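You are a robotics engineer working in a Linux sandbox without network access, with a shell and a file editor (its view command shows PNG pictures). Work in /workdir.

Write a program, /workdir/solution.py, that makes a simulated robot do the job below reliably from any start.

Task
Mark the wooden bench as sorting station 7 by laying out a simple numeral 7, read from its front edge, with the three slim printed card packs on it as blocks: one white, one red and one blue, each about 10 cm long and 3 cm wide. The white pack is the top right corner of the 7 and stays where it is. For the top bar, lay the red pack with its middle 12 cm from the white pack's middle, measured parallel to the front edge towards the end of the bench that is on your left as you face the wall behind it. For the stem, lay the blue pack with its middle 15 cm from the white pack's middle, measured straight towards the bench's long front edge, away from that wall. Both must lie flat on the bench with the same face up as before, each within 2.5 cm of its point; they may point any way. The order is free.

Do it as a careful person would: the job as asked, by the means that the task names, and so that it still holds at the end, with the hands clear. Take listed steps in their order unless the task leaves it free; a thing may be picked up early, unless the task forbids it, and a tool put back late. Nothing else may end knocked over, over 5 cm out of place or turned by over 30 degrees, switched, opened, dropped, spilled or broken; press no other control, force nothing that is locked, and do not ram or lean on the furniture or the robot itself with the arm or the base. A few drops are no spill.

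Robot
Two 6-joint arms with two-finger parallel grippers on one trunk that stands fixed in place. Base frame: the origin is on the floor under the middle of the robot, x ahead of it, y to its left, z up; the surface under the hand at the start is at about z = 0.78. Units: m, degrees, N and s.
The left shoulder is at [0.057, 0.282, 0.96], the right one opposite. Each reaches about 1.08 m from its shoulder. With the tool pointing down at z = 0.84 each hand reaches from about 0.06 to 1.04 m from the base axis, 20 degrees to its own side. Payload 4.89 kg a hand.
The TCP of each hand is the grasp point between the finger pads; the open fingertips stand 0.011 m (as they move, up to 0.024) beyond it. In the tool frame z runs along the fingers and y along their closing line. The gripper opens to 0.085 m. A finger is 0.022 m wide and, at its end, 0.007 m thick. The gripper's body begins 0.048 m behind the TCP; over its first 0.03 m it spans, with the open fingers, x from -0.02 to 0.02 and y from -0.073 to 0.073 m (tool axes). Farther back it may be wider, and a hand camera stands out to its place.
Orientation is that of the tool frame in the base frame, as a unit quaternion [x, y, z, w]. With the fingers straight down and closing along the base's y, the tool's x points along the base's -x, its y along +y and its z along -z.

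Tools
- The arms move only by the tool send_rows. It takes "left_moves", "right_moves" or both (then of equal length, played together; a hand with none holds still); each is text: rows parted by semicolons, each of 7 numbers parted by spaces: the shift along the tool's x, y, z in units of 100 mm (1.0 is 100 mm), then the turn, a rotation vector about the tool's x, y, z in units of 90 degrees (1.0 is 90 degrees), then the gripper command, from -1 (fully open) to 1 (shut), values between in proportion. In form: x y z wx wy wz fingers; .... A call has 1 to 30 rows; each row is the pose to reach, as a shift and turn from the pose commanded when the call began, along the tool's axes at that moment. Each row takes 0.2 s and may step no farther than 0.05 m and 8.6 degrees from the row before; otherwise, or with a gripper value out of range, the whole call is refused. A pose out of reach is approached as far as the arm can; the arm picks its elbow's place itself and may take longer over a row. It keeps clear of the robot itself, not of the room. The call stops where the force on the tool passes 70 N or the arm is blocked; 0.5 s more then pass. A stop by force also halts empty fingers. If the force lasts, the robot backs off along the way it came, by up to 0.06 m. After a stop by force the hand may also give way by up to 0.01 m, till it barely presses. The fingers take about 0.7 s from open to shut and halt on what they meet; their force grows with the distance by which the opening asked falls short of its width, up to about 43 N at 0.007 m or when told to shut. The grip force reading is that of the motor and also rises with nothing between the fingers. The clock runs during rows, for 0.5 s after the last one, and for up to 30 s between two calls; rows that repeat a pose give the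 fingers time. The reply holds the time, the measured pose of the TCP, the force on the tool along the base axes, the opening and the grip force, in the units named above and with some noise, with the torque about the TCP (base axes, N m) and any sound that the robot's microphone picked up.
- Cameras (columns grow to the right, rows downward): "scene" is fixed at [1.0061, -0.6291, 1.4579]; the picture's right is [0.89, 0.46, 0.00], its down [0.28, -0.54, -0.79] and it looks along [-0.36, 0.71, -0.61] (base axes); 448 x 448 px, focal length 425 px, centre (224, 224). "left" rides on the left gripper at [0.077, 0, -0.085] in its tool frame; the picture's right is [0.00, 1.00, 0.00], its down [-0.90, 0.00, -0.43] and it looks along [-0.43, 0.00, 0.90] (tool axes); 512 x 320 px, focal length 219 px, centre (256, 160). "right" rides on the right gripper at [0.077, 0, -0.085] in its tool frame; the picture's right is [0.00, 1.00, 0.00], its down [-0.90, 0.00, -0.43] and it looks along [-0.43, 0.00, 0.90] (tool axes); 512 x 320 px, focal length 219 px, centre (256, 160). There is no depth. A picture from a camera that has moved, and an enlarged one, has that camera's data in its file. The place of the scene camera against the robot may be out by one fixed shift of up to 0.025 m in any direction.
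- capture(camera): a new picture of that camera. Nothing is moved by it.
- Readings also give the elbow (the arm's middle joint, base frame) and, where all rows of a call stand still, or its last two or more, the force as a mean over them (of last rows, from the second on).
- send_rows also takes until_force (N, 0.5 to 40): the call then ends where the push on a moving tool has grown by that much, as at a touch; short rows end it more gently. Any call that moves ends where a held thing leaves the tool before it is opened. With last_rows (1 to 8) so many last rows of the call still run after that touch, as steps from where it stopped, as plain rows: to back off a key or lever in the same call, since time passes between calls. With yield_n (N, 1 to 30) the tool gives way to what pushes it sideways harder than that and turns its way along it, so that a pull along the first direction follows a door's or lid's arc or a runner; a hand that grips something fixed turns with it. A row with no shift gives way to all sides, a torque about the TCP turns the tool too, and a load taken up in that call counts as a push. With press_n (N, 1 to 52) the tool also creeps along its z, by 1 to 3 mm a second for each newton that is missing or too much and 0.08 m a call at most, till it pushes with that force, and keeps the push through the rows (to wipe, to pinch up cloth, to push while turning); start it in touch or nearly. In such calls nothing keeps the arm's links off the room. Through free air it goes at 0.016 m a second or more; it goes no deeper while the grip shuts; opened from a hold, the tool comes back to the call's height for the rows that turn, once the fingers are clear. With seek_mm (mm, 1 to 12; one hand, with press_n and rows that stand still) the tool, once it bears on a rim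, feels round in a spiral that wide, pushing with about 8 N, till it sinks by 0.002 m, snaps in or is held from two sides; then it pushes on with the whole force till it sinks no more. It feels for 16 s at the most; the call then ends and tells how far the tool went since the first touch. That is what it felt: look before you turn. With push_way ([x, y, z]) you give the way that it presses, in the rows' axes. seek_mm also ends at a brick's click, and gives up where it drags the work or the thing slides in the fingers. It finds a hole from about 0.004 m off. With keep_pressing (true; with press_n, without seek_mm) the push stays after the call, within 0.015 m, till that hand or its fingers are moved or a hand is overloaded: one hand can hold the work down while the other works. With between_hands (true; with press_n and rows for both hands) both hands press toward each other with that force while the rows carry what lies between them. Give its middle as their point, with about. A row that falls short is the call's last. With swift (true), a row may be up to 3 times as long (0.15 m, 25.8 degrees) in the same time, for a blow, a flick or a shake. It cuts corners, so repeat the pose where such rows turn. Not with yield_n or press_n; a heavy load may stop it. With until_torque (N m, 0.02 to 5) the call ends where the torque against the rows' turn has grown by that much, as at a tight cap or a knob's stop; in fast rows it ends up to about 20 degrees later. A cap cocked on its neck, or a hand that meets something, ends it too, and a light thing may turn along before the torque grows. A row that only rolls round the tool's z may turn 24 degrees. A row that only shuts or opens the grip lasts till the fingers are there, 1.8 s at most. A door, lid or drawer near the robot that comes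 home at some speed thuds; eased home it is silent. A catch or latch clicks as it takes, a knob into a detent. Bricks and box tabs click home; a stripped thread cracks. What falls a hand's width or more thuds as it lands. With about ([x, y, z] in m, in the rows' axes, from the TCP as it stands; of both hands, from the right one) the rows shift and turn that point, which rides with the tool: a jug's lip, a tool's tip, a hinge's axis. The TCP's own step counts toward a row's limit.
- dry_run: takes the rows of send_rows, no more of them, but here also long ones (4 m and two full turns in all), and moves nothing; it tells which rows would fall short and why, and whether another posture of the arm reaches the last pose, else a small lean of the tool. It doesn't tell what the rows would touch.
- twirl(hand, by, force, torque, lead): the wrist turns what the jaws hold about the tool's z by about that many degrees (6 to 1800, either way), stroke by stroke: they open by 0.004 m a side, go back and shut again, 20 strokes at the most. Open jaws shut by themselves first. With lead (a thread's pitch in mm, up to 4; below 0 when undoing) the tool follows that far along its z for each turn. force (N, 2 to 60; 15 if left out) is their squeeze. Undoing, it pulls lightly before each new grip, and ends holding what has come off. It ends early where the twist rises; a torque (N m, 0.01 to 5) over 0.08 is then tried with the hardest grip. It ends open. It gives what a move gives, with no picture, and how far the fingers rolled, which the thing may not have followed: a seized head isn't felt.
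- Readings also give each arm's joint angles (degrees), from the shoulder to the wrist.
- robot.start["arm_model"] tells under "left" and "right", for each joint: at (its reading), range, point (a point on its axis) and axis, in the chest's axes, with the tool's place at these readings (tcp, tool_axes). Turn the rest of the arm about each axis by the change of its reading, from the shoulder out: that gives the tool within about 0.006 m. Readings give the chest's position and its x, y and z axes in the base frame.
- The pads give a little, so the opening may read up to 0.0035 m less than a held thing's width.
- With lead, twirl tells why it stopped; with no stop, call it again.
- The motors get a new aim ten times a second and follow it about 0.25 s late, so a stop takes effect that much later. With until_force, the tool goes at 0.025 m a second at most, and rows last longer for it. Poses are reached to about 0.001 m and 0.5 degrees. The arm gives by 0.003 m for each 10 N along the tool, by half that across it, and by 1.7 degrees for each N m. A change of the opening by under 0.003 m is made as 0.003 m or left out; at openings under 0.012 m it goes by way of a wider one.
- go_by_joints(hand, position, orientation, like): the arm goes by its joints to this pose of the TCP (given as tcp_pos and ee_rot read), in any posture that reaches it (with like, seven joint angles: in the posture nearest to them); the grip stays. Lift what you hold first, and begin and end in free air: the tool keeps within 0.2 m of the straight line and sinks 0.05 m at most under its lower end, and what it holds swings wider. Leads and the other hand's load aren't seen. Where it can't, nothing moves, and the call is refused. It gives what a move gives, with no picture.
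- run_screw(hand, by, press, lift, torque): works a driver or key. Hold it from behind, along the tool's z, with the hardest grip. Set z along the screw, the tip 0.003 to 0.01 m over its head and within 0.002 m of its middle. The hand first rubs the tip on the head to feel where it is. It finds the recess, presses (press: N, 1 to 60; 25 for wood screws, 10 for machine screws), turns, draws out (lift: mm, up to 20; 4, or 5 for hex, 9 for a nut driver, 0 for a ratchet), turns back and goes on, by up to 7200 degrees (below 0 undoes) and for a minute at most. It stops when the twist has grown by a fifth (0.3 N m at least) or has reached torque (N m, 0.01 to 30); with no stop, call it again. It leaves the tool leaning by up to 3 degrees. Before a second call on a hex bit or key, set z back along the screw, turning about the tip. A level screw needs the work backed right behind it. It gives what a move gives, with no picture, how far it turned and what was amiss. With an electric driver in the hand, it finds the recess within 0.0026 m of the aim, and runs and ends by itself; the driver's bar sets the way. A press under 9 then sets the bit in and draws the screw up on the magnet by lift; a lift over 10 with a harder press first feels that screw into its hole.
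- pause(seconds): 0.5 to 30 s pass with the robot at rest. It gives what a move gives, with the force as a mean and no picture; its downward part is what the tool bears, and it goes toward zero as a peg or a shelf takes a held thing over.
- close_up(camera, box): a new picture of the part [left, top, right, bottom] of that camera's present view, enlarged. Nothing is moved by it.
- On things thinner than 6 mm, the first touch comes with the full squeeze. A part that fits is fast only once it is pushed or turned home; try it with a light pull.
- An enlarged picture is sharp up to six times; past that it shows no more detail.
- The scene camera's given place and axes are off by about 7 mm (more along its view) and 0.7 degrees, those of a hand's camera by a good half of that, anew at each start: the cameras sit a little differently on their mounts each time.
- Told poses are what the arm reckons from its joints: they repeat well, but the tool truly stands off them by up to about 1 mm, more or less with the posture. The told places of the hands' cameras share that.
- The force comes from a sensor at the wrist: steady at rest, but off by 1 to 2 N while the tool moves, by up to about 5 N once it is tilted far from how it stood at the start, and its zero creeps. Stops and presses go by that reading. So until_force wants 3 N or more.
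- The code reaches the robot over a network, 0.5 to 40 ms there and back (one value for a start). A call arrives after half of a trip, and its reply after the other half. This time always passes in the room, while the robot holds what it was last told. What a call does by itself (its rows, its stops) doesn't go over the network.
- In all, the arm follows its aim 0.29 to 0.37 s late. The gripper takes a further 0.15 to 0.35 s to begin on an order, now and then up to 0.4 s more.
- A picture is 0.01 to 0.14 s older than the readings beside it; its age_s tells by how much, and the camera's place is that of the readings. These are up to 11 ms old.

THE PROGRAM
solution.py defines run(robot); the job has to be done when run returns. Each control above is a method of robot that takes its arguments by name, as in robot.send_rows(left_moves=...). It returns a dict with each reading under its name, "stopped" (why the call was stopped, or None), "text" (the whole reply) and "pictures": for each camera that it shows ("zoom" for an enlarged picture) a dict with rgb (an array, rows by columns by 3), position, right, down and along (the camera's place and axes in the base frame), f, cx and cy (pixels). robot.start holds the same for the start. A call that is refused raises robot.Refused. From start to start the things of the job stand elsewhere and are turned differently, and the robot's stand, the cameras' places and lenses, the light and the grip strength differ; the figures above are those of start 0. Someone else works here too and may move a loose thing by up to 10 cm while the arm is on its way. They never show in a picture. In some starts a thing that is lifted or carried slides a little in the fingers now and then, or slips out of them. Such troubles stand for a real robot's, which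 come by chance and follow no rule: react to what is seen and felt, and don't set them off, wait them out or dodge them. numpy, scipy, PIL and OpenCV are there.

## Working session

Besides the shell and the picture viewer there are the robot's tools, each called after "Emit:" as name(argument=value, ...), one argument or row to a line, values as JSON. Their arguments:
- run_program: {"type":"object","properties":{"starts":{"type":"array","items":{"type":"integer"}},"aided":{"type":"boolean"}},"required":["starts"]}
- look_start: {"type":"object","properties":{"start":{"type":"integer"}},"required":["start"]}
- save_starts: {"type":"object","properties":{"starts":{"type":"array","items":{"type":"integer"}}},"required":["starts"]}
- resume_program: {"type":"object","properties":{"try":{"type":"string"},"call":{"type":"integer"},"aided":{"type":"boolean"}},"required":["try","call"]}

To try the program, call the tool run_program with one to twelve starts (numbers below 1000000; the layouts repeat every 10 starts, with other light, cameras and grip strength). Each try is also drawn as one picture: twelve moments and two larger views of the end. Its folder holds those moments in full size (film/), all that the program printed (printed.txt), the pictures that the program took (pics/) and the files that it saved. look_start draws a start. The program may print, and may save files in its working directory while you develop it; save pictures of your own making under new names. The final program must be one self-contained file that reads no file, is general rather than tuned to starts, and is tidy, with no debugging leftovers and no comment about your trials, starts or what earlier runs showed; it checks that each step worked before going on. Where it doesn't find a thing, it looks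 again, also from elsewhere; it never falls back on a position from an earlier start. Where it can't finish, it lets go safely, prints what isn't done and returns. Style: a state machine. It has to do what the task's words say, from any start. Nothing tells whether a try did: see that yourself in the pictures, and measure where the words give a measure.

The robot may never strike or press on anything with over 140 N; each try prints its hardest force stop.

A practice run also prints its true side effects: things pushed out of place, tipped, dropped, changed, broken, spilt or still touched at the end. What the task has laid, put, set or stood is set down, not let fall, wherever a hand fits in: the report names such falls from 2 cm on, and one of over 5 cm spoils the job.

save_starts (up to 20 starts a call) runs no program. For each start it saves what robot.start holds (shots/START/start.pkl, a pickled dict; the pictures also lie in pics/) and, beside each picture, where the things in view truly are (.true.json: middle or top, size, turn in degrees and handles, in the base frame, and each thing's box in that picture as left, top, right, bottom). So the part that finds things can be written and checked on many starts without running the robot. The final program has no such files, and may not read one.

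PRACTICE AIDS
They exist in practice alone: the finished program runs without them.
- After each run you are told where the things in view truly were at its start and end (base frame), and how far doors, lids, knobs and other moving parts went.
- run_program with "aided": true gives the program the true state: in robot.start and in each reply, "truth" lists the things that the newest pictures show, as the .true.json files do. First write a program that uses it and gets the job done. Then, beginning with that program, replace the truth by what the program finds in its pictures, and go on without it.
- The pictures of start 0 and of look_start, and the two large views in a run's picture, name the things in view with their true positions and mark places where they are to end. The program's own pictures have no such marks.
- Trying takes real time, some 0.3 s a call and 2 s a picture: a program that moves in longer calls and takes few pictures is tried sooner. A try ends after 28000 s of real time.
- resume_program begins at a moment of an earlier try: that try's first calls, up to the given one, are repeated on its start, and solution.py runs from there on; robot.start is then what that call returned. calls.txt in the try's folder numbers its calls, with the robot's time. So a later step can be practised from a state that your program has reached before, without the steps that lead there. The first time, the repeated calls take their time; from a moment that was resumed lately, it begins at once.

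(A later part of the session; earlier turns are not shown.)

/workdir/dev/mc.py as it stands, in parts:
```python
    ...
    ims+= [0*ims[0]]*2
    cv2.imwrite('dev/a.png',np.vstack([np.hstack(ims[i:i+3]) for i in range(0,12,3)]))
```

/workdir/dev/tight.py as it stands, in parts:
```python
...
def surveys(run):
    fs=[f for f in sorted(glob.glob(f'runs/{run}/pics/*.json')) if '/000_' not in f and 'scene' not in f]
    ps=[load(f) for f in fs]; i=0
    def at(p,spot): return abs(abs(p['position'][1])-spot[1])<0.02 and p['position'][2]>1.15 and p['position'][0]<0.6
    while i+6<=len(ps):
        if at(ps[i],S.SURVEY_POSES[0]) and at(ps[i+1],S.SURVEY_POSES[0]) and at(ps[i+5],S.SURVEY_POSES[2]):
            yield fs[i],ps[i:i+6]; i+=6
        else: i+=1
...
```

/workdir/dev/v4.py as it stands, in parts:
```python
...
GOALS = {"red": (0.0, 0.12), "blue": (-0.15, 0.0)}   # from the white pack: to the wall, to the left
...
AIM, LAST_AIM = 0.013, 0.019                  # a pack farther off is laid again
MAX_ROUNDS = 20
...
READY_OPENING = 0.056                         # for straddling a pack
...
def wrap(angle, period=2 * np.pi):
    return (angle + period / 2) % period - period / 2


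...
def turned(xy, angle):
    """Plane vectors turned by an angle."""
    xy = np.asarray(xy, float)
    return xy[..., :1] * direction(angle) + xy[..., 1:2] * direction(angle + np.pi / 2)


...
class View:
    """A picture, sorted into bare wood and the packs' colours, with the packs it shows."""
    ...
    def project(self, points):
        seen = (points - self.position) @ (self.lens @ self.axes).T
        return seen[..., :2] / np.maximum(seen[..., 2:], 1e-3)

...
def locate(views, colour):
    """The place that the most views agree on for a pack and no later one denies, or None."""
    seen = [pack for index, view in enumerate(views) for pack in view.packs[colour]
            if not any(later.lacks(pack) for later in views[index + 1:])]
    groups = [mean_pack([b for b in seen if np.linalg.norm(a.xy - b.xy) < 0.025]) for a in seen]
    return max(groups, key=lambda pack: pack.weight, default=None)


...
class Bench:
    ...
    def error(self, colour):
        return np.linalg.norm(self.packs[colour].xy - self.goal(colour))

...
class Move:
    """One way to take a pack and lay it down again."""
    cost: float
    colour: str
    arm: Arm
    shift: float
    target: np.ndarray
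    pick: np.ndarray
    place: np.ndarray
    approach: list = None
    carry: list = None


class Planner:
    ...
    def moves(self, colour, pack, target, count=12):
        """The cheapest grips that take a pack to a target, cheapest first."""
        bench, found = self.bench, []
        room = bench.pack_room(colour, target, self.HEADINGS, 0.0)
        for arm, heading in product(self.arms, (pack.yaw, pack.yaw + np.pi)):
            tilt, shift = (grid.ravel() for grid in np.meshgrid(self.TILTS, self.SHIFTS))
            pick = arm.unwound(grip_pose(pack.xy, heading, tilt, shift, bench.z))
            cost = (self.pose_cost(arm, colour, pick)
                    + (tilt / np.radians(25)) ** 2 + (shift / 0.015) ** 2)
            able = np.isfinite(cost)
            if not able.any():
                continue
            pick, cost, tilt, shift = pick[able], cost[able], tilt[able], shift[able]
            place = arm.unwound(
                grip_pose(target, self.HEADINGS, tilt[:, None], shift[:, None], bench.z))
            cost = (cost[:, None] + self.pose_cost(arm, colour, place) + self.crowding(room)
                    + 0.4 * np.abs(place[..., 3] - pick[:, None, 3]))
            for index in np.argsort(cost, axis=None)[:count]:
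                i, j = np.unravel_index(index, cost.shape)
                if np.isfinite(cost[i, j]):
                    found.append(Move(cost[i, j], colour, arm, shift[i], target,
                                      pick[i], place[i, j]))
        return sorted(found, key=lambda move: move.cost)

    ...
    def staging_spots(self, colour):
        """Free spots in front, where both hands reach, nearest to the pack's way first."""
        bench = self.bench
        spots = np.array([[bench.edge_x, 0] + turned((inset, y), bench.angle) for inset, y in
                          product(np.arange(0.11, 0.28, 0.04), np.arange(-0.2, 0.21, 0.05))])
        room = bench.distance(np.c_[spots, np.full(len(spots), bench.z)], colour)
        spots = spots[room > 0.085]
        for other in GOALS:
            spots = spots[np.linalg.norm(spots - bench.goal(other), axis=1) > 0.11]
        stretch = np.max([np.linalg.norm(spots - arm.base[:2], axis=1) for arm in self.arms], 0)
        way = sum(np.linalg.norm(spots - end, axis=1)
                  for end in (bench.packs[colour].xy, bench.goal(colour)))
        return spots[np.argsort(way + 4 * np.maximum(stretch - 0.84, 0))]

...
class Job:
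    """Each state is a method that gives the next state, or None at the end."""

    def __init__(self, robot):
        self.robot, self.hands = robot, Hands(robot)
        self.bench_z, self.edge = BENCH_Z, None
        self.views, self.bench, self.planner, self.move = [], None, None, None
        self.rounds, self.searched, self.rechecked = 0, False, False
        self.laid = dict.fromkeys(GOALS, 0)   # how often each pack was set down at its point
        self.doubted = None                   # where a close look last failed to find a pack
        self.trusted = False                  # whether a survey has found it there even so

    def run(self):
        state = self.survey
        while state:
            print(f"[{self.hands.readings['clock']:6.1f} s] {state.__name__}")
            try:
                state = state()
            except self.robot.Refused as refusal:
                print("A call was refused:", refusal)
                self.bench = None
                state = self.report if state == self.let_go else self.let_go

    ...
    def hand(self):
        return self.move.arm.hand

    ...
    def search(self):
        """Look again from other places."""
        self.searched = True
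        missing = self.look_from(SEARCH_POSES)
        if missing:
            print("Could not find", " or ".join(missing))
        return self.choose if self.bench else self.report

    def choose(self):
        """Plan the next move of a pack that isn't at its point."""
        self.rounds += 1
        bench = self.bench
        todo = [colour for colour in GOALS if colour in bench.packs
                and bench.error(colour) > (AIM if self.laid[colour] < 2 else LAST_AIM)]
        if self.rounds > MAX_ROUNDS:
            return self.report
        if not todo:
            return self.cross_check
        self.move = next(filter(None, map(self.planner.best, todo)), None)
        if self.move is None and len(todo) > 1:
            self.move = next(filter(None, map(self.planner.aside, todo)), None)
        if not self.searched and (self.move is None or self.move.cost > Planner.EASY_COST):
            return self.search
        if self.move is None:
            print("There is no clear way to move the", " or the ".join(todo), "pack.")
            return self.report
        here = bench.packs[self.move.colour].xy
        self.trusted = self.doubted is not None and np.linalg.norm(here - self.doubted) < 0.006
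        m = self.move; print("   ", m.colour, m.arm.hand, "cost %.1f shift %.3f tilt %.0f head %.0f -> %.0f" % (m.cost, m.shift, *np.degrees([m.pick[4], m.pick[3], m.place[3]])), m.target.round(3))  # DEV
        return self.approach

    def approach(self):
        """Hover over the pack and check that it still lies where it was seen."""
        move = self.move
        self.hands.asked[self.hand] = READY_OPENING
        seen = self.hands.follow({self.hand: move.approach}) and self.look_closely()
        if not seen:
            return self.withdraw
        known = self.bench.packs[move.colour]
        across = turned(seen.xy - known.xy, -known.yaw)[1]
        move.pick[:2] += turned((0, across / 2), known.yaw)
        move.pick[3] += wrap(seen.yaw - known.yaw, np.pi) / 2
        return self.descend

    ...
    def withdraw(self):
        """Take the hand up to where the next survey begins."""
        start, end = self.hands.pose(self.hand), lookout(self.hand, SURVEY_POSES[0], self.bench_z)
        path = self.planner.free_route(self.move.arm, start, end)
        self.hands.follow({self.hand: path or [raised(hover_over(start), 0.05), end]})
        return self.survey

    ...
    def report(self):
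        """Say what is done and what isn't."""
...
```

```bash
cd /workdir && cp dev/v4.py solution.py && sed -i '/# DEV$/d' solution.py && python3 - <<'EOF'
s=open('solution.py').read()
def rep(a,b):
    global s
    assert s.count(a)==1,a
    s=s.replace(a,b)
rep('''            print(f"[{self.hands.readings['clock']:6.1f} s] {state.__name__}")
''','')
rep('''        move = self.move
        self.hands.asked[self.hand] = READY_OPENING
''','''        move = self.move
        print(f"Taking the {move.colour} pack with the {self.hand} hand.")
        self.hands.asked[self.hand] = READY_OPENING
''')
rep('''        """Look again from other places."""
''','''        """Look again from other places, for a missing pack or for more room to grip one."""
''')
rep('''    """Each state is a method that gives the next state, or None at the end."""
''','''    """Each state is a method that gives the next state, or None at the end.

    A round is survey, (search,) choose, approach, descend, grasp, carry, set_down,
    release, back_out and withdraw. A step that fails cuts the round short, and the
    next survey shows how things stand. With nothing left to move, choose leads on to
    cross_check and report.
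    """
''')
rep('''    shift: float
    target: np.ndarray
''','''    target: np.ndarray
''')
rep('''                    found.append(Move(cost[i, j], colour, arm, shift[i], target,
                                      pick[i], place[i, j]))
''','''                    found.append(Move(cost[i, j], colour, arm, target, pick[i], place[i, j]))
''')
rep('''        if self.move is None:
            print("There is no clear way to move the", " or the ".join(todo), "pack.")
''','''        if self.move is None:
            print("There is no clear way to move the", " or the ".join(todo), "pack.")
''')
rep('''        self.rounds += 1
        bench = self.bench
        todo = [colour for colour in GOALS if colour in bench.packs
                and bench.error(colour) > (AIM if self.laid[colour] < 2 else LAST_AIM)]
        if self.rounds > MAX_ROUNDS:
            return self.report
        if not todo:
            return self.cross_check
''','''        bench = self.bench
        todo = [colour for colour in GOALS if colour in bench.packs
                and bench.error(colour) > (AIM if self.laid[colour] < 2 else LAST_AIM)]
        if not todo:
            return self.cross_check
        if self.rounds == MAX_ROUNDS:
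            return self.report
''')
rep('''        here = bench.packs[self.move.colour].xy
''','''        self.rounds += 1
        here = bench.packs[self.move.colour].xy
''')
open('solution.py','w').write(s)
EOF
grep -n "DEV\|\.shift\|open(" solution.py; awk 'length>100' solution.py; python3 -m pyflakes solution.py 2>&1 | head; python3 -c "import solution"; sed -n '/^# -* state machine/,$p' solution.py
```

```text
python3.13: No module named pyflakes
# ----------------------------------------------------------- state machine

class Job:
    """Each state is a method that gives the next state, or None at the end.

    A round is survey, (search,) choose, approach, descend, grasp, carry, set_down,
    release, back_out and withdraw. A step that fails cuts the round short, and the
    next survey shows how things stand. With nothing left to move, choose leads on to
    cross_check and report.
    """

    def __init__(self, robot):
        self.robot, self.hands = robot, Hands(robot)
        self.bench_z, self.edge = BENCH_Z, None
        self.views, self.bench, self.planner, self.move = [], None, None, None
        self.rounds, self.searched, self.rechecked = 0, False, False
        self.laid = dict.fromkeys(GOALS, 0)   # how often each pack was set down at its point
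        self.doubted = None                   # where a close look last failed to find a pack
        self.trusted = False                  # whether a survey has found it there even so

    def run(self):
        state = self.survey
        while state:
            try:
                state = state()
            except self.robot.Refused as refusal:
                print("A call was refused:", refusal)
                self.bench = None
                state = self.report if state == self.let_go else self.let_go

    @property
    def hand(self):
        return self.move.arm.hand

    def look(self, camera):
        return View(self.robot.capture(camera=camera)["pictures"][camera], self.bench_z)

    def look_from(self, spots):
        """Add views from these poses and model the bench; gives what wasn't found."""
        self.hands.asked = dict.fromkeys(HANDS, FULL_OPENING)
        for spot in spots:
            self.hands.follow({hand: [lookout(hand, spot, self.bench_z)] for hand in HANDS})
            self.views += [self.look(hand) for hand in HANDS]
        packs = {colour: pack for colour in COLOURS if (pack := locate(self.views, colour))}
        self.edge = self.edge or find_front_edge(self.views)
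        if self.edge and "white" in packs:
            self.bench = Bench(self.views, packs, self.edge, self.bench_z)
            self.planner = Planner(self.hands.arms.values(), self.bench)
        return ([f"the {colour} pack" for colour in COLOURS if colour not in packs]
                + ["the front edge"] * (self.edge is None))

    def look_closely(self):
        """The pack to be taken as the hand's camera sees it, or None if it has been moved."""
        colour = self.move.colour
        known = self.bench.packs[colour]
        view = self.look(self.hand)
        seen = view.confirm(colour, known)
        if seen is None and (not self.trusted or view.lacks(known)):
            print(f"The {colour} pack is not where it was.")
            self.doubted = known.xy
            return None
        return seen or known

    def survey(self):
        """Look over the whole bench; this leaves both hands high up at their sides."""
        self.views, self.bench, self.move, self.searched = [], None, None, False
        return self.search if self.look_from(SURVEY_POSES) else self.choose

    def search(self):
        """Look again from other places, for a missing pack or for more room to grip one."""
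        self.searched = True
        missing = self.look_from(SEARCH_POSES)
        if missing:
            print("Could not find", " or ".join(missing))
        return self.choose if self.bench else self.report

    def choose(self):
        """Plan the next move of a pack that isn't at its point."""
        bench = self.bench
        todo = [colour for colour in GOALS if colour in bench.packs
                and bench.error(colour) > (AIM if self.laid[colour] < 2 else LAST_AIM)]
        if not todo:
            return self.cross_check
        if self.rounds == MAX_ROUNDS:
            return self.report
        self.move = next(filter(None, map(self.planner.best, todo)), None)
        if self.move is None and len(todo) > 1:
            self.move = next(filter(None, map(self.planner.aside, todo)), None)
        if not self.searched and (self.move is None or self.move.cost > Planner.EASY_COST):
            return self.search
        if self.move is None:
            print("There is no clear way to move the", " or the ".join(todo), "pack.")
            return self.report
        self.rounds += 1
        here = bench.packs[self.move.colour].xy
        self.trusted = self.doubted is not None and np.linalg.norm(here - self.doubted) < 0.006
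        return self.approach

    def approach(self):
        """Hover over the pack and check that it still lies where it was seen."""
        move = self.move
        print(f"Taking the {move.colour} pack with the {self.hand} hand.")
        self.hands.asked[self.hand] = READY_OPENING
        seen = self.hands.follow({self.hand: move.approach}) and self.look_closely()
        if not seen:
            return self.withdraw
        known = self.bench.packs[move.colour]
        across = turned(seen.xy - known.xy, -known.yaw)[1]
        move.pick[:2] += turned((0, across / 2), known.yaw)
        move.pick[3] += wrap(seen.yaw - known.yaw, np.pi) / 2
        return self.descend

    def descend(self):
        """Straddle the pack, feeling for the bench with the fingertips."""
        move, hands, hand = self.move, self.hands, self.hand
        if not (hands.follow({hand: [raised(move.pick, LOW)]}, 0.025) and self.look_closely()):
            return self.back_out
        touched = hands.lower(hand, raised(move.pick, -0.018))
        pose = hands.pose(hand)
        felt = pose[2] - tip_depth(pose[4], hands.opening(hand))
        if not touched or abs(felt - self.bench_z) > 0.008:
            print("The fingertips did not come down on the bench.")
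            return self.back_out
        for planned in (move.pick, move.place):
            planned[2] = felt + TIP_GAP + tip_depth(planned[4], PACK[1])
        if not (hands.follow({hand: [move.pick]}) and self.look_closely()):
            return self.back_out
        self.bench_z = felt
        return self.grasp

    def grasp(self):
        """Close on the pack and check that it is held squarely by its sides."""
        self.hands.set_fingers(self.hand, GRIP_OPENING)
        if self.hands.holds(self.hand) and self.hands.opening(self.hand) < PACK[1] + 0.005:
            return self.carry
        print("The grip did not take.")
        return self.release

    def carry(self):
        """Lift the pack a little and take it over its target."""
        for leg, stride in (([raised(self.move.pick, CARRY)], 0.012), (self.move.carry, 0.025)):
            arrived = self.hands.follow({self.hand: leg}, stride)
            if not self.hands.holds(self.hand):
                print("The pack slipped out.")
                return self.release
            if not arrived:
                return self.put_back
        return self.set_down

    def set_down(self):
        """Lower the pack until the bench bears it."""
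        move = self.move
        touched = self.hands.lower(self.hand, raised(move.place, -0.01))
        early = self.hands.pose(self.hand)[2] - move.place[2]
        if not self.hands.holds(self.hand):
            print("The pack slipped out.")
        elif not touched or early > PACK[2] - 0.003:
            print("The pack did not come down on the bench.")
            return self.put_back
        elif np.allclose(move.target, self.bench.goal(move.colour)):
            self.laid[move.colour] += 1
        return self.release

    def put_back(self):
        """Return the held pack to where it was taken from."""
        move, start = self.move, self.hands.pose(self.hand)
        end = raised(move.pick, CARRY)
        start[2] = max(start[2], end[2])
        path = self.planner.carry_route(move, start, end)
        if path:
            self.hands.follow({self.hand: [start, *path]}, 0.025)
        self.lay_here()
        return self.release

    def lay_here(self):
        """Lower a held pack straight down until something bears it."""
        if self.hands.holds(self.hand):
            end = self.hands.pose(self.hand)
            end[2] = self.move.pick[2] - 0.01
            self.hands.lower(self.hand, end)

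    def open_fingers(self):
        for _ in range(3):
            self.hands.set_fingers(self.hand, READY_OPENING)
            if self.hands.opening(self.hand) > READY_OPENING - 0.005:
                return

    def release(self):
        """Open the fingers until they are free of the pack."""
        self.open_fingers()
        return self.back_out

    def back_out(self):
        """Rise from around the pack."""
        pose = self.hands.pose(self.hand)
        self.hands.follow({self.hand: [raised(pose, LOW), hover_over(pose)]}, 0.02)
        return self.withdraw

    def withdraw(self):
        """Take the hand up to where the next survey begins."""
        start, end = self.hands.pose(self.hand), lookout(self.hand, SURVEY_POSES[0], self.bench_z)
        path = self.planner.free_route(self.move.arm, start, end)
        self.hands.follow({self.hand: path or [raised(hover_over(start), 0.05), end]})
        return self.survey

    def cross_check(self):
        """Make sure by the scene camera that nothing was moved during the survey."""
        found = self.look("scene").packs
        for colour, white in product(GOALS, found["white"][:1]):
            goal = white.xy + turned(GOALS[colour], self.bench.angle)
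            errors = [np.linalg.norm(pack.xy - goal) for pack in found[colour]]
            if errors and min(errors) > TOLERANCE and not self.rechecked:
                self.rechecked = True
                return self.survey
        return self.report

    def let_go(self):
        """Set down whatever is held and raise the hand."""
        if self.move:
            self.lay_here()
            self.open_fingers()
            self.hands.follow({self.hand: [hover_over(self.hands.pose(self.hand))]})
        return self.report

    def report(self):
        """Say what is done and what isn't."""
        for colour in GOALS:
            if self.bench is None or colour not in self.bench.packs:
                print(f"Not done: the {colour} pack could not be confirmed at its point.")
            else:
                error = self.bench.error(colour)
                print(f"{'Done' if error < TOLERANCE else 'Not done'}: the {colour} pack lies "
                      f"{1000 * error:.0f} mm from its point.")
        return None


def run(robot):
    Job(robot).run()
```

Emit:
run_program(
  starts=[100,211,322,433,544,655,766,877,988,1099],
)

```text
start 100: the program ran to its end; ended at 98 s after 71 calls; force stops 0; side effects: none; picture: runs/009_start100/film.png
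truly, at the start (base frame, m): pack of hair pins middle [0.96, 0.337, 0.788], turned -160.0 degrees; sorting bench middle [0.965, 0.1, 0.39], turned 180.0 degrees; pack of cotton buds middle [0.661, -0.2, 0.788], turned -110.0 degrees; pack of emery boards middle [0.854, -0.09, 0.788], turned -90.0 degrees; rubber stamp middle [0.9, -0.42, 0.819], turned -90.0 degrees; block of goods-in forms middle [0.915, -0.56, 0.784], turned -90.0 degrees
truly, at the end (base frame, m): pack of hair pins middle [0.857, 0.031, 0.788], turned 165.0 degrees; sorting bench middle [0.965, 0.1, 0.39], turned 180.0 degrees; pack of cotton buds middle [0.706, -0.092, 0.788], turned -120.0 degrees; pack of emery boards middle [0.854, -0.09, 0.788], turned -90.0 degrees; rubber stamp middle [0.9, -0.42, 0.819], turned -90.0 degrees
Taking the red pack with the left hand.
Taking the blue pack with the right hand.
The blue pack is not where it was.
Taking the blue pack with the right hand.
Done: the red pack lies 1 mm from its point.
Done: the blue pack lies 2 mm from its point.

start 211: the program ran to its end; ended at 82 s after 56 calls; force stops 0; side effects: none; picture: runs/009_start211/film.png
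truly, at the start (base frame, m): pack of hair pins middle [0.995, 0.374, 0.788], turned -160.0 degrees; sorting bench middle [0.965, 0.05, 0.39], turned 180.0 degrees; pack of cotton buds middle [0.667, -0.24, 0.788], turned -110.0 degrees; pack of emery boards middle [0.983, 0.023, 0.788], turned -90.0 degrees
truly, at the end (base frame, m): pack of hair pins middle [0.988, 0.137, 0.788], turned 165.0 degrees; sorting bench middle [0.965, 0.05, 0.39], turned 180.0 degrees; pack of cotton buds middle [0.838, 0.018, 0.788], turned -120.0 degrees; pack of emery boards middle [0.983, 0.023, 0.788], turned -90.0 degrees; rubber stamp middle [0.9, -0.47, 0.819], turned -90.0 degrees
truly, parts that move: flip lid turns from 0 (shut) to 165 (open) degrees: 0 at the start, 0 to 0 on the way, 0 at the end; flip lid turns from 0 (shut) to 165 (open) degrees: 0 at the start, 0 to 0 on the way, 0 at the end; flip lid turns from 0 (shut) to 165 (open) degrees: 0 at the start, 0 to 0 on the way, 0 at the end; kitchen scale tare button slides from 0 (shut) to 2 (open) mm: -0 at the start, -0 to -0 on the way, -0 at the end
Taking the red pack with the left hand.
Taking the blue pack with the right hand.
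Done: the red pack lies 7 mm from its point.
Done: the blue pack lies 6 mm from its point.

start 322: the program ran to its end; ended at 79 s after 56 calls; force stops 0; side effects: none; picture: runs/009_start322/film.png
truly, at the start (base frame, m): pack of hair pins middle [0.819, 0.343, 0.788], turned -160.0 degrees; sorting bench middle [0.965, 0.0, 0.39], turned 180.0 degrees; pack of cotton buds middle [0.796, -0.551, 0.788], turned -110.0 degrees; pack of emery boards middle [0.957, -0.106, 0.788], turned -90.0 degrees
truly, at the end (base frame, m): pack of hair pins middle [0.956, 0.011, 0.788], turned 165.0 degrees; sorting bench middle [0.965, 0.0, 0.39], turned 180.0 degrees; pack of cotton buds middle [0.81, -0.107, 0.788], turned -120.0 degrees; pack of emery boards middle [0.957, -0.106, 0.788], turned -90.0 degrees; rubber stamp middle [0.9, -0.52, 0.819], turned -90.0 degrees
truly, parts that move: ink pad lid turns from 0 (shut) to 178 (open) degrees: 178 at the start, 178 to 178 on the way, 178 at the end; print key slides from 0 (shut) to 4 (open) mm: -0 at the start, -0 to -0 on the way, -0 at the end
Taking the red pack with the left hand.
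Taking the blue pack with the right hand.
Done: the red pack lies 2 mm from its point.
Done: the blue pack lies 5 mm from its point.

start 433: the program ran to its end; ended at 77 s after 56 calls; force stops 0; side effects: none; picture: runs/009_start433/film.png
truly, at the start (base frame, m): pack of hair pins middle [1.081, 0.348, 0.788], turned -160.0 degrees; sorting bench middle [0.965, 0.1, 0.39], turned 180.0 degrees; pack of cotton buds middle [0.844, -0.29, 0.788], turned -110.0 degrees; pack of emery boards middle [1.048, -0.026, 0.788], turned -90.0 degrees; rubber stamp middle [0.9, -0.42, 0.819], turned -90.0 degrees; block of goods-in forms middle [0.915, -0.56, 0.784], turned -90.0 degrees
truly, at the end (base frame, m): pack of hair pins middle [1.048, 0.093, 0.788], turned 165.0 degrees; sorting bench middle [0.965, 0.1, 0.39], turned 180.0 degrees; pack of cotton buds middle [0.91, -0.028, 0.788], turned -120.0 degrees; pack of emery boards middle [1.048, -0.026, 0.788], turned -90.0 degrees
truly, parts that move: flip lid turns from 0 (shut) to 165 (open) degrees: 0 at the start, 0 to 0 on the way, -0 at the end; flip lid turns from 0 (shut) to 165 (open) degrees: 0 at the start, 0 to 0 on the way, 0 at the end; flip lid turns from 0 (shut) to 165 (open) degrees: 0 at the start, 0 to 0 on the way, 0 at the end; flip lid turns from 0 (shut) to 165 (open) degrees: 0 at the start, 0 to 0 on the way, 0 at the end; flip lid turns from 0 (shut) to 165 (open) degrees: 0 at the start, 0 to 0 on the way, 0 at the end; kitchen scale tare button slides from 0 (shut) to 2 (open) mm: -0 at the start, -0 to -0 on the way, -0 at the end; flip lid turns from 0 (shut) to 165 (open) degrees: -0 at the start, -0 to -0 on the way, -0 at the end; flip lid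 turns from 0 (shut) to 165 (open) degrees: -0 at the start, -0 to -0 on the way, -0 at the end
Taking the red pack with the left hand.
Taking the blue pack with the right hand.
Done: the red pack lies 4 mm from its point.
Done: the blue pack lies 9 mm from its point.

start 544: the program ran to its end; ended at 208 s after 158 calls; force stops 0; side effects: none; picture: runs/009_start544/film.png
truly, at the start (base frame, m): pack of hair pins middle [0.83, 0.44, 0.788], turned -160.0 degrees; sorting bench middle [0.965, 0.05, 0.39], turned 180.0 degrees; pack of cotton buds middle [0.84, -0.5, 0.788], turned -110.0 degrees; pack of emery boards middle [1.074, 0.257, 0.788], turned -90.0 degrees
truly, at the end (base frame, m): pack of hair pins middle [1.074, 0.37, 0.788], turned -180.0 degrees; sorting bench middle [0.965, 0.05, 0.39], turned 180.0 degrees; pack of cotton buds middle [0.924, 0.254, 0.788], turned -135.0 degrees; pack of emery boards middle [1.074, 0.257, 0.788], turned -90.0 degrees; rubber stamp middle [0.9, -0.47, 0.819], turned -90.0 degrees
truly, parts that move: ticket printer switch slides from 0 (shut) to 14 (open) mm: 0 at the start, 0 to 0 on the way, 0 at the end; price checker switch slides from 0 (shut) to 14 (open) mm: 0 at the start, 0 to 0 on the way, 0 at the end; ink pad lid turns from 0 (shut) to 178 (open) degrees: 178 at the start, 178 to 178 on the way, 178 at the end; print key slides from 0 (shut) to 4 (open) mm: -0 at the start, -0 to -0 on the way, -0 at the end
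Taking the red pack with the left hand.
The red pack is not where it was.
Taking the red pack with the left hand.
A move was stopped: stopped in row 4 (left hand): the held thing left the tool; the commanded pose is now the measured one
The pack slipped out.
Taking the red pack with the left hand.
Taking the blue pack with the right hand.
A move was stopped: stopped in row 13 (right hand): the held thing left the tool; the commanded pose is now the measured one
The pack slipped out.
Taking the blue pack with the right hand.
Taking the blue pack with the left hand.
Done: the red pack lies 8 mm from its point.
Done: the blue pack lies 3 mm from its point.

start 655: the program ran to its end; ended at 77 s after 56 calls; force stops 0; side effects: none; picture: runs/009_start655/film.png
truly, at the start (base frame, m): pack of hair pins middle [0.893, 0.418, 0.788], turned -160.0 degrees; sorting bench middle [0.965, 0.05, 0.39], turned 180.0 degrees; pack of cotton buds middle [0.729, -0.066, 0.788], turned -110.0 degrees; pack of emery boards middle [0.847, 0.202, 0.788], turned -90.0 degrees
truly, at the end (base frame, m): pack of hair pins middle [0.849, 0.322, 0.788], turned -164.0 degrees; sorting bench middle [0.965, 0.05, 0.39], turned 180.0 degrees; pack of cotton buds middle [0.693, 0.2, 0.788], turned -120.0 degrees; pack of emery boards middle [0.847, 0.202, 0.788], turned -90.0 degrees; rubber stamp middle [0.9, -0.47, 0.819], turned -90.0 degrees
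Taking the red pack with the left hand.
Taking the blue pack with the right hand.
Done: the red pack lies 2 mm from its point.
Done: the blue pack lies 4 mm from its point.

start 766: the program ran to its end; ended at 122 s after 92 calls; force stops 0; side effects: none; picture: runs/009_start766/film.png
truly, at the start (base frame, m): pack of hair pins middle [0.977, 0.289, 0.788], turned -160.0 degrees; sorting bench middle [0.965, 0.05, 0.39], turned 180.0 degrees; pack of cotton buds middle [0.773, -0.187, 0.788], turned -110.0 degrees; pack of emery boards middle [0.98, -0.001, 0.788], turned -90.0 degrees; rubber stamp middle [0.9, -0.47, 0.819], turned -90.0 degrees
truly, at the end (base frame, m): pack of hair pins middle [0.98, 0.119, 0.788], turned 165.0 degrees; sorting bench middle [0.965, 0.05, 0.39], turned 180.0 degrees; pack of cotton buds middle [0.835, -0.005, 0.788], turned -120.0 degrees; pack of emery boards middle [0.98, -0.001, 0.788], turned -90.0 degrees; rubber stamp middle [0.9, -0.47, 0.819], turned -90.0 degrees
truly, parts that move: flip lid turns from 0 (shut) to 165 (open) degrees: 0 at the start, 0 to 0 on the way, 0 at the end; kitchen scale tare button slides from 0 (shut) to 2 (open) mm: -0 at the start, -0 to -0 on the way, -0 at the end; flip lid turns from 0 (shut) to 165 (open) degrees: 0 at the start, 0 to 0 on the way, 0 at the end; flip lid turns from 0 (shut) to 165 (open) degrees: 0 at the start, 0 to 0 on the way, 0 at the end
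Taking the red pack with the left hand.
The red pack is not where it was.
Taking the red pack with the left hand.
Taking the blue pack with the right hand.
A move was stopped: stopped in row 4 (right hand): the held thing left the tool; the commanded pose is now the measured one
The pack slipped out.
Taking the blue pack with the right hand.
Done: the red pack lies 2 mm from its point.
Done: the blue pack lies 4 mm from its point.

start 877: the program ran to its end; ended at 140 s after 100 calls; force stops 0; side effects: none; picture: runs/009_start877/film.png
truly, at the start (base frame, m): pack of hair pins middle [0.85, 0.36, 0.788], turned -160.0 degrees; sorting bench middle [0.965, 0.05, 0.39], turned 180.0 degrees; pack of cotton buds middle [0.901, -0.023, 0.788], turned -110.0 degrees; pack of emery boards middle [0.879, 0.123, 0.788], turned -90.0 degrees
truly, at the end (base frame, m): pack of hair pins middle [0.88, 0.245, 0.788], turned -165.0 degrees; sorting bench middle [0.965, 0.05, 0.39], turned 180.0 degrees; pack of cotton buds middle [0.731, 0.123, 0.788], turned -121.0 degrees; pack of emery boards middle [0.879, 0.123, 0.788], turned -90.0 degrees; rubber stamp middle [0.9, -0.47, 0.819], turned -90.0 degrees
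truly, parts that move: flip lid turns from 0 (shut) to 165 (open) degrees: 0 at the start, 0 to 0 on the way, 0 at the end
Taking the red pack with the left hand.
Taking the blue pack with the right hand.
A move was stopped: stopped in row 8 (right hand): the held thing left the tool; the commanded pose is now the measured one
The pack slipped out.
Taking the blue pack with the right hand.
A move was stopped: stopped in row 9 (right hand): the held thing left the tool; the commanded pose is now the measured one
The pack slipped out.
Taking the blue pack with the right hand.
Done: the red pack lies 3 mm from its point.
Done: the blue pack lies 1 mm from its point.

start 988: the program ran to its end; ended at 158 s after 114 calls; force stops 0; side effects: none; picture: runs/009_start988/film.png
truly, at the start (base frame, m): pack of hair pins middle [1.035, 0.238, 0.788], turned -160.0 degrees; sorting bench middle [1.015, 0.1, 0.39], turned 180.0 degrees; pack of cotton buds middle [0.781, -0.195, 0.788], turned -110.0 degrees; pack of emery boards middle [0.967, -0.082, 0.788], turned -90.0 degrees; rubber stamp middle [0.95, -0.42, 0.819], turned -90.0 degrees
truly, at the end (base frame, m): pack of hair pins middle [0.968, 0.042, 0.788], turned 180.0 degrees; sorting bench middle [1.015, 0.1, 0.39], turned 180.0 degrees; pack of cotton buds middle [0.823, -0.082, 0.788], turned -120.0 degrees; pack of emery boards middle [0.967, -0.082, 0.788], turned -90.0 degrees
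truly, parts that move: flip lid turns from 0 (shut) to 165 (open) degrees: 0 at the start, 0 to 0 on the way, 0 at the end; flip lid turns from 0 (shut) to 165 (open) degrees: 0 at the start, 0 to 0 on the way, 0 at the end; flip lid turns from 0 (shut) to 165 (open) degrees: 0 at the start, 0 to 0 on the way, 0 at the end; flip lid turns from 0 (shut) to 165 (open) degrees: 0 at the start, 0 to 0 on the way, 0 at the end; flip lid turns from 0 (shut) to 165 (open) degrees: 0 at the start, 0 to 0 on the way, 0 at the end; kitchen scale tare button slides from 0 (shut) to 2 (open) mm: -0 at the start, -0 to -0 on the way, -0 at the end; flip lid turns from 0 (shut) to 165 (open) degrees: 0 at the start, 0 to 0 on the way, 0 at the end; flip lid turns from 0 (shut) to 165 (open) degrees: 0 at the start, 0 to 0 on the way, 0 at the end
Taking the red pack with the left hand.
The red pack is not where it was.
Taking the red pack with the left hand.
A move was stopped: stopped in row 4 (left hand): the held thing left the tool; the commanded pose is now the measured one
The pack slipped out.
Taking the red pack with the left hand.
Taking the blue pack with the right hand.
A move was stopped: stopped in row 5 (right hand): the held thing left the tool; the commanded pose is now the measured one
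The pack slipped out.
Taking the blue pack with the right hand.
Done: the red pack lies 4 mm from its point.
Done: the blue pack lies 4 mm from its point.

start 1099: the program ran to its end; ended at 82 s after 56 calls; force stops 0; side effects: none; picture: runs/009_start1099/film.png
truly, at the start (base frame, m): pack of hair pins middle [1.084, 0.52, 0.788], turned -160.0 degrees; sorting bench middle [0.965, 0.1, 0.39], turned 180.0 degrees; pack of cotton buds middle [0.93, -0.216, 0.788], turned -110.0 degrees; pack of emery boards middle [0.917, 0.162, 0.788], turned -90.0 degrees; rubber stamp middle [0.9, -0.42, 0.819], turned -90.0 degrees
truly, at the end (base frame, m): pack of hair pins middle [0.912, 0.279, 0.788], turned 180.0 degrees; sorting bench middle [0.965, 0.1, 0.39], turned 180.0 degrees; pack of cotton buds middle [0.774, 0.162, 0.788], turned -120.0 degrees; pack of emery boards middle [0.917, 0.162, 0.788], turned -90.0 degrees; rubber stamp middle [0.9, -0.42, 0.819], turned -90.0 degrees
truly, parts that move: kitchen scale tare button slides from 0 (shut) to 2 (open) mm: -0 at the start, -0 to -0 on the way, -0 at the end; flip lid turns from 0 (shut) to 165 (open) degrees: 0 at the start, 0 to 0 on the way, 0 at the end; flip lid turns from 0 (shut) to 165 (open) degrees: 0 at the start, 0 to 0 on the way, 0 at the end; flip lid turns from 0 (shut) to 165 (open) degrees: 0 at the start, 0 to 0 on the way, 0 at the end
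Taking the red pack with the left hand.
Taking the blue pack with the right hand.
Done: the red pack lies 6 mm from its point.
Done: the blue pack lies 5 mm from its point.
```

```bash
cd /workdir && cat > dev/ends.py <<'EOF'
import sys; sys.path.insert(0,'dev')
from tight import *
def top(p,v,c,half,n,yaw=0.0):
    u=np.linspace(half,-half,n); X,Y=np.meshgrid(u,u,indexing='ij')
    pts=np.concatenate([c+S.turned(np.stack([X,Y],-1),yaw),np.full((n,n,1),0.796)],-1)
    px=v.project(pts).astype(np.float32)
    return cv2.remap(p['rgb'],px[...,0],px[...,1],cv2.INTER_CUBIC)
tiles=[]
for d in sys.argv[1:]:
    sv=list(surveys(d[5:])); row=[]
    for f,ps in (sv[0],sv[-1]):
        views=[S.View(p,0.78) for p in ps]; packs={c:S.locate(views,c) for c in S.COLOURS}
        col=[]
        for c in ('red','blue'):
            i=max(range(6),key=lambda i:max([q.weight for q in views[i].packs[c]],default=0))
            yaw=S.wrap(packs[c].yaw-0.5,np.pi)+0.5
            col.append(top(ps[i],views[i],max(views[i].packs[c],key=lambda q:q.weight).xy,0.06,130,yaw-np.pi/2)[33:98])
        row.append(np.vstack(col))
    c=packs['white'].xy+[-0.07,0.05]; i=2 if c[1]>0 else 3
    im=top(ps[i],views[i],c,0.16,260); cv2.putText(im,d.split('start')[1],(4,18),0,0.6,(255,255,0),2)
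    tiles.append(np.vstack([im,np.hstack(row)]))
while len(tiles)%5: tiles.append(0*tiles[0])
cv2.imwrite('dev/a.png',np.vstack([np.hstack(tiles[i:i+5]) for i in range(0,len(tiles),5)])[...,::-1])
EOF
python3 dev/ends.py runs/009_start{100,211,322,433,544,655,766,877,988,1099}
```

```text
(no output)
```

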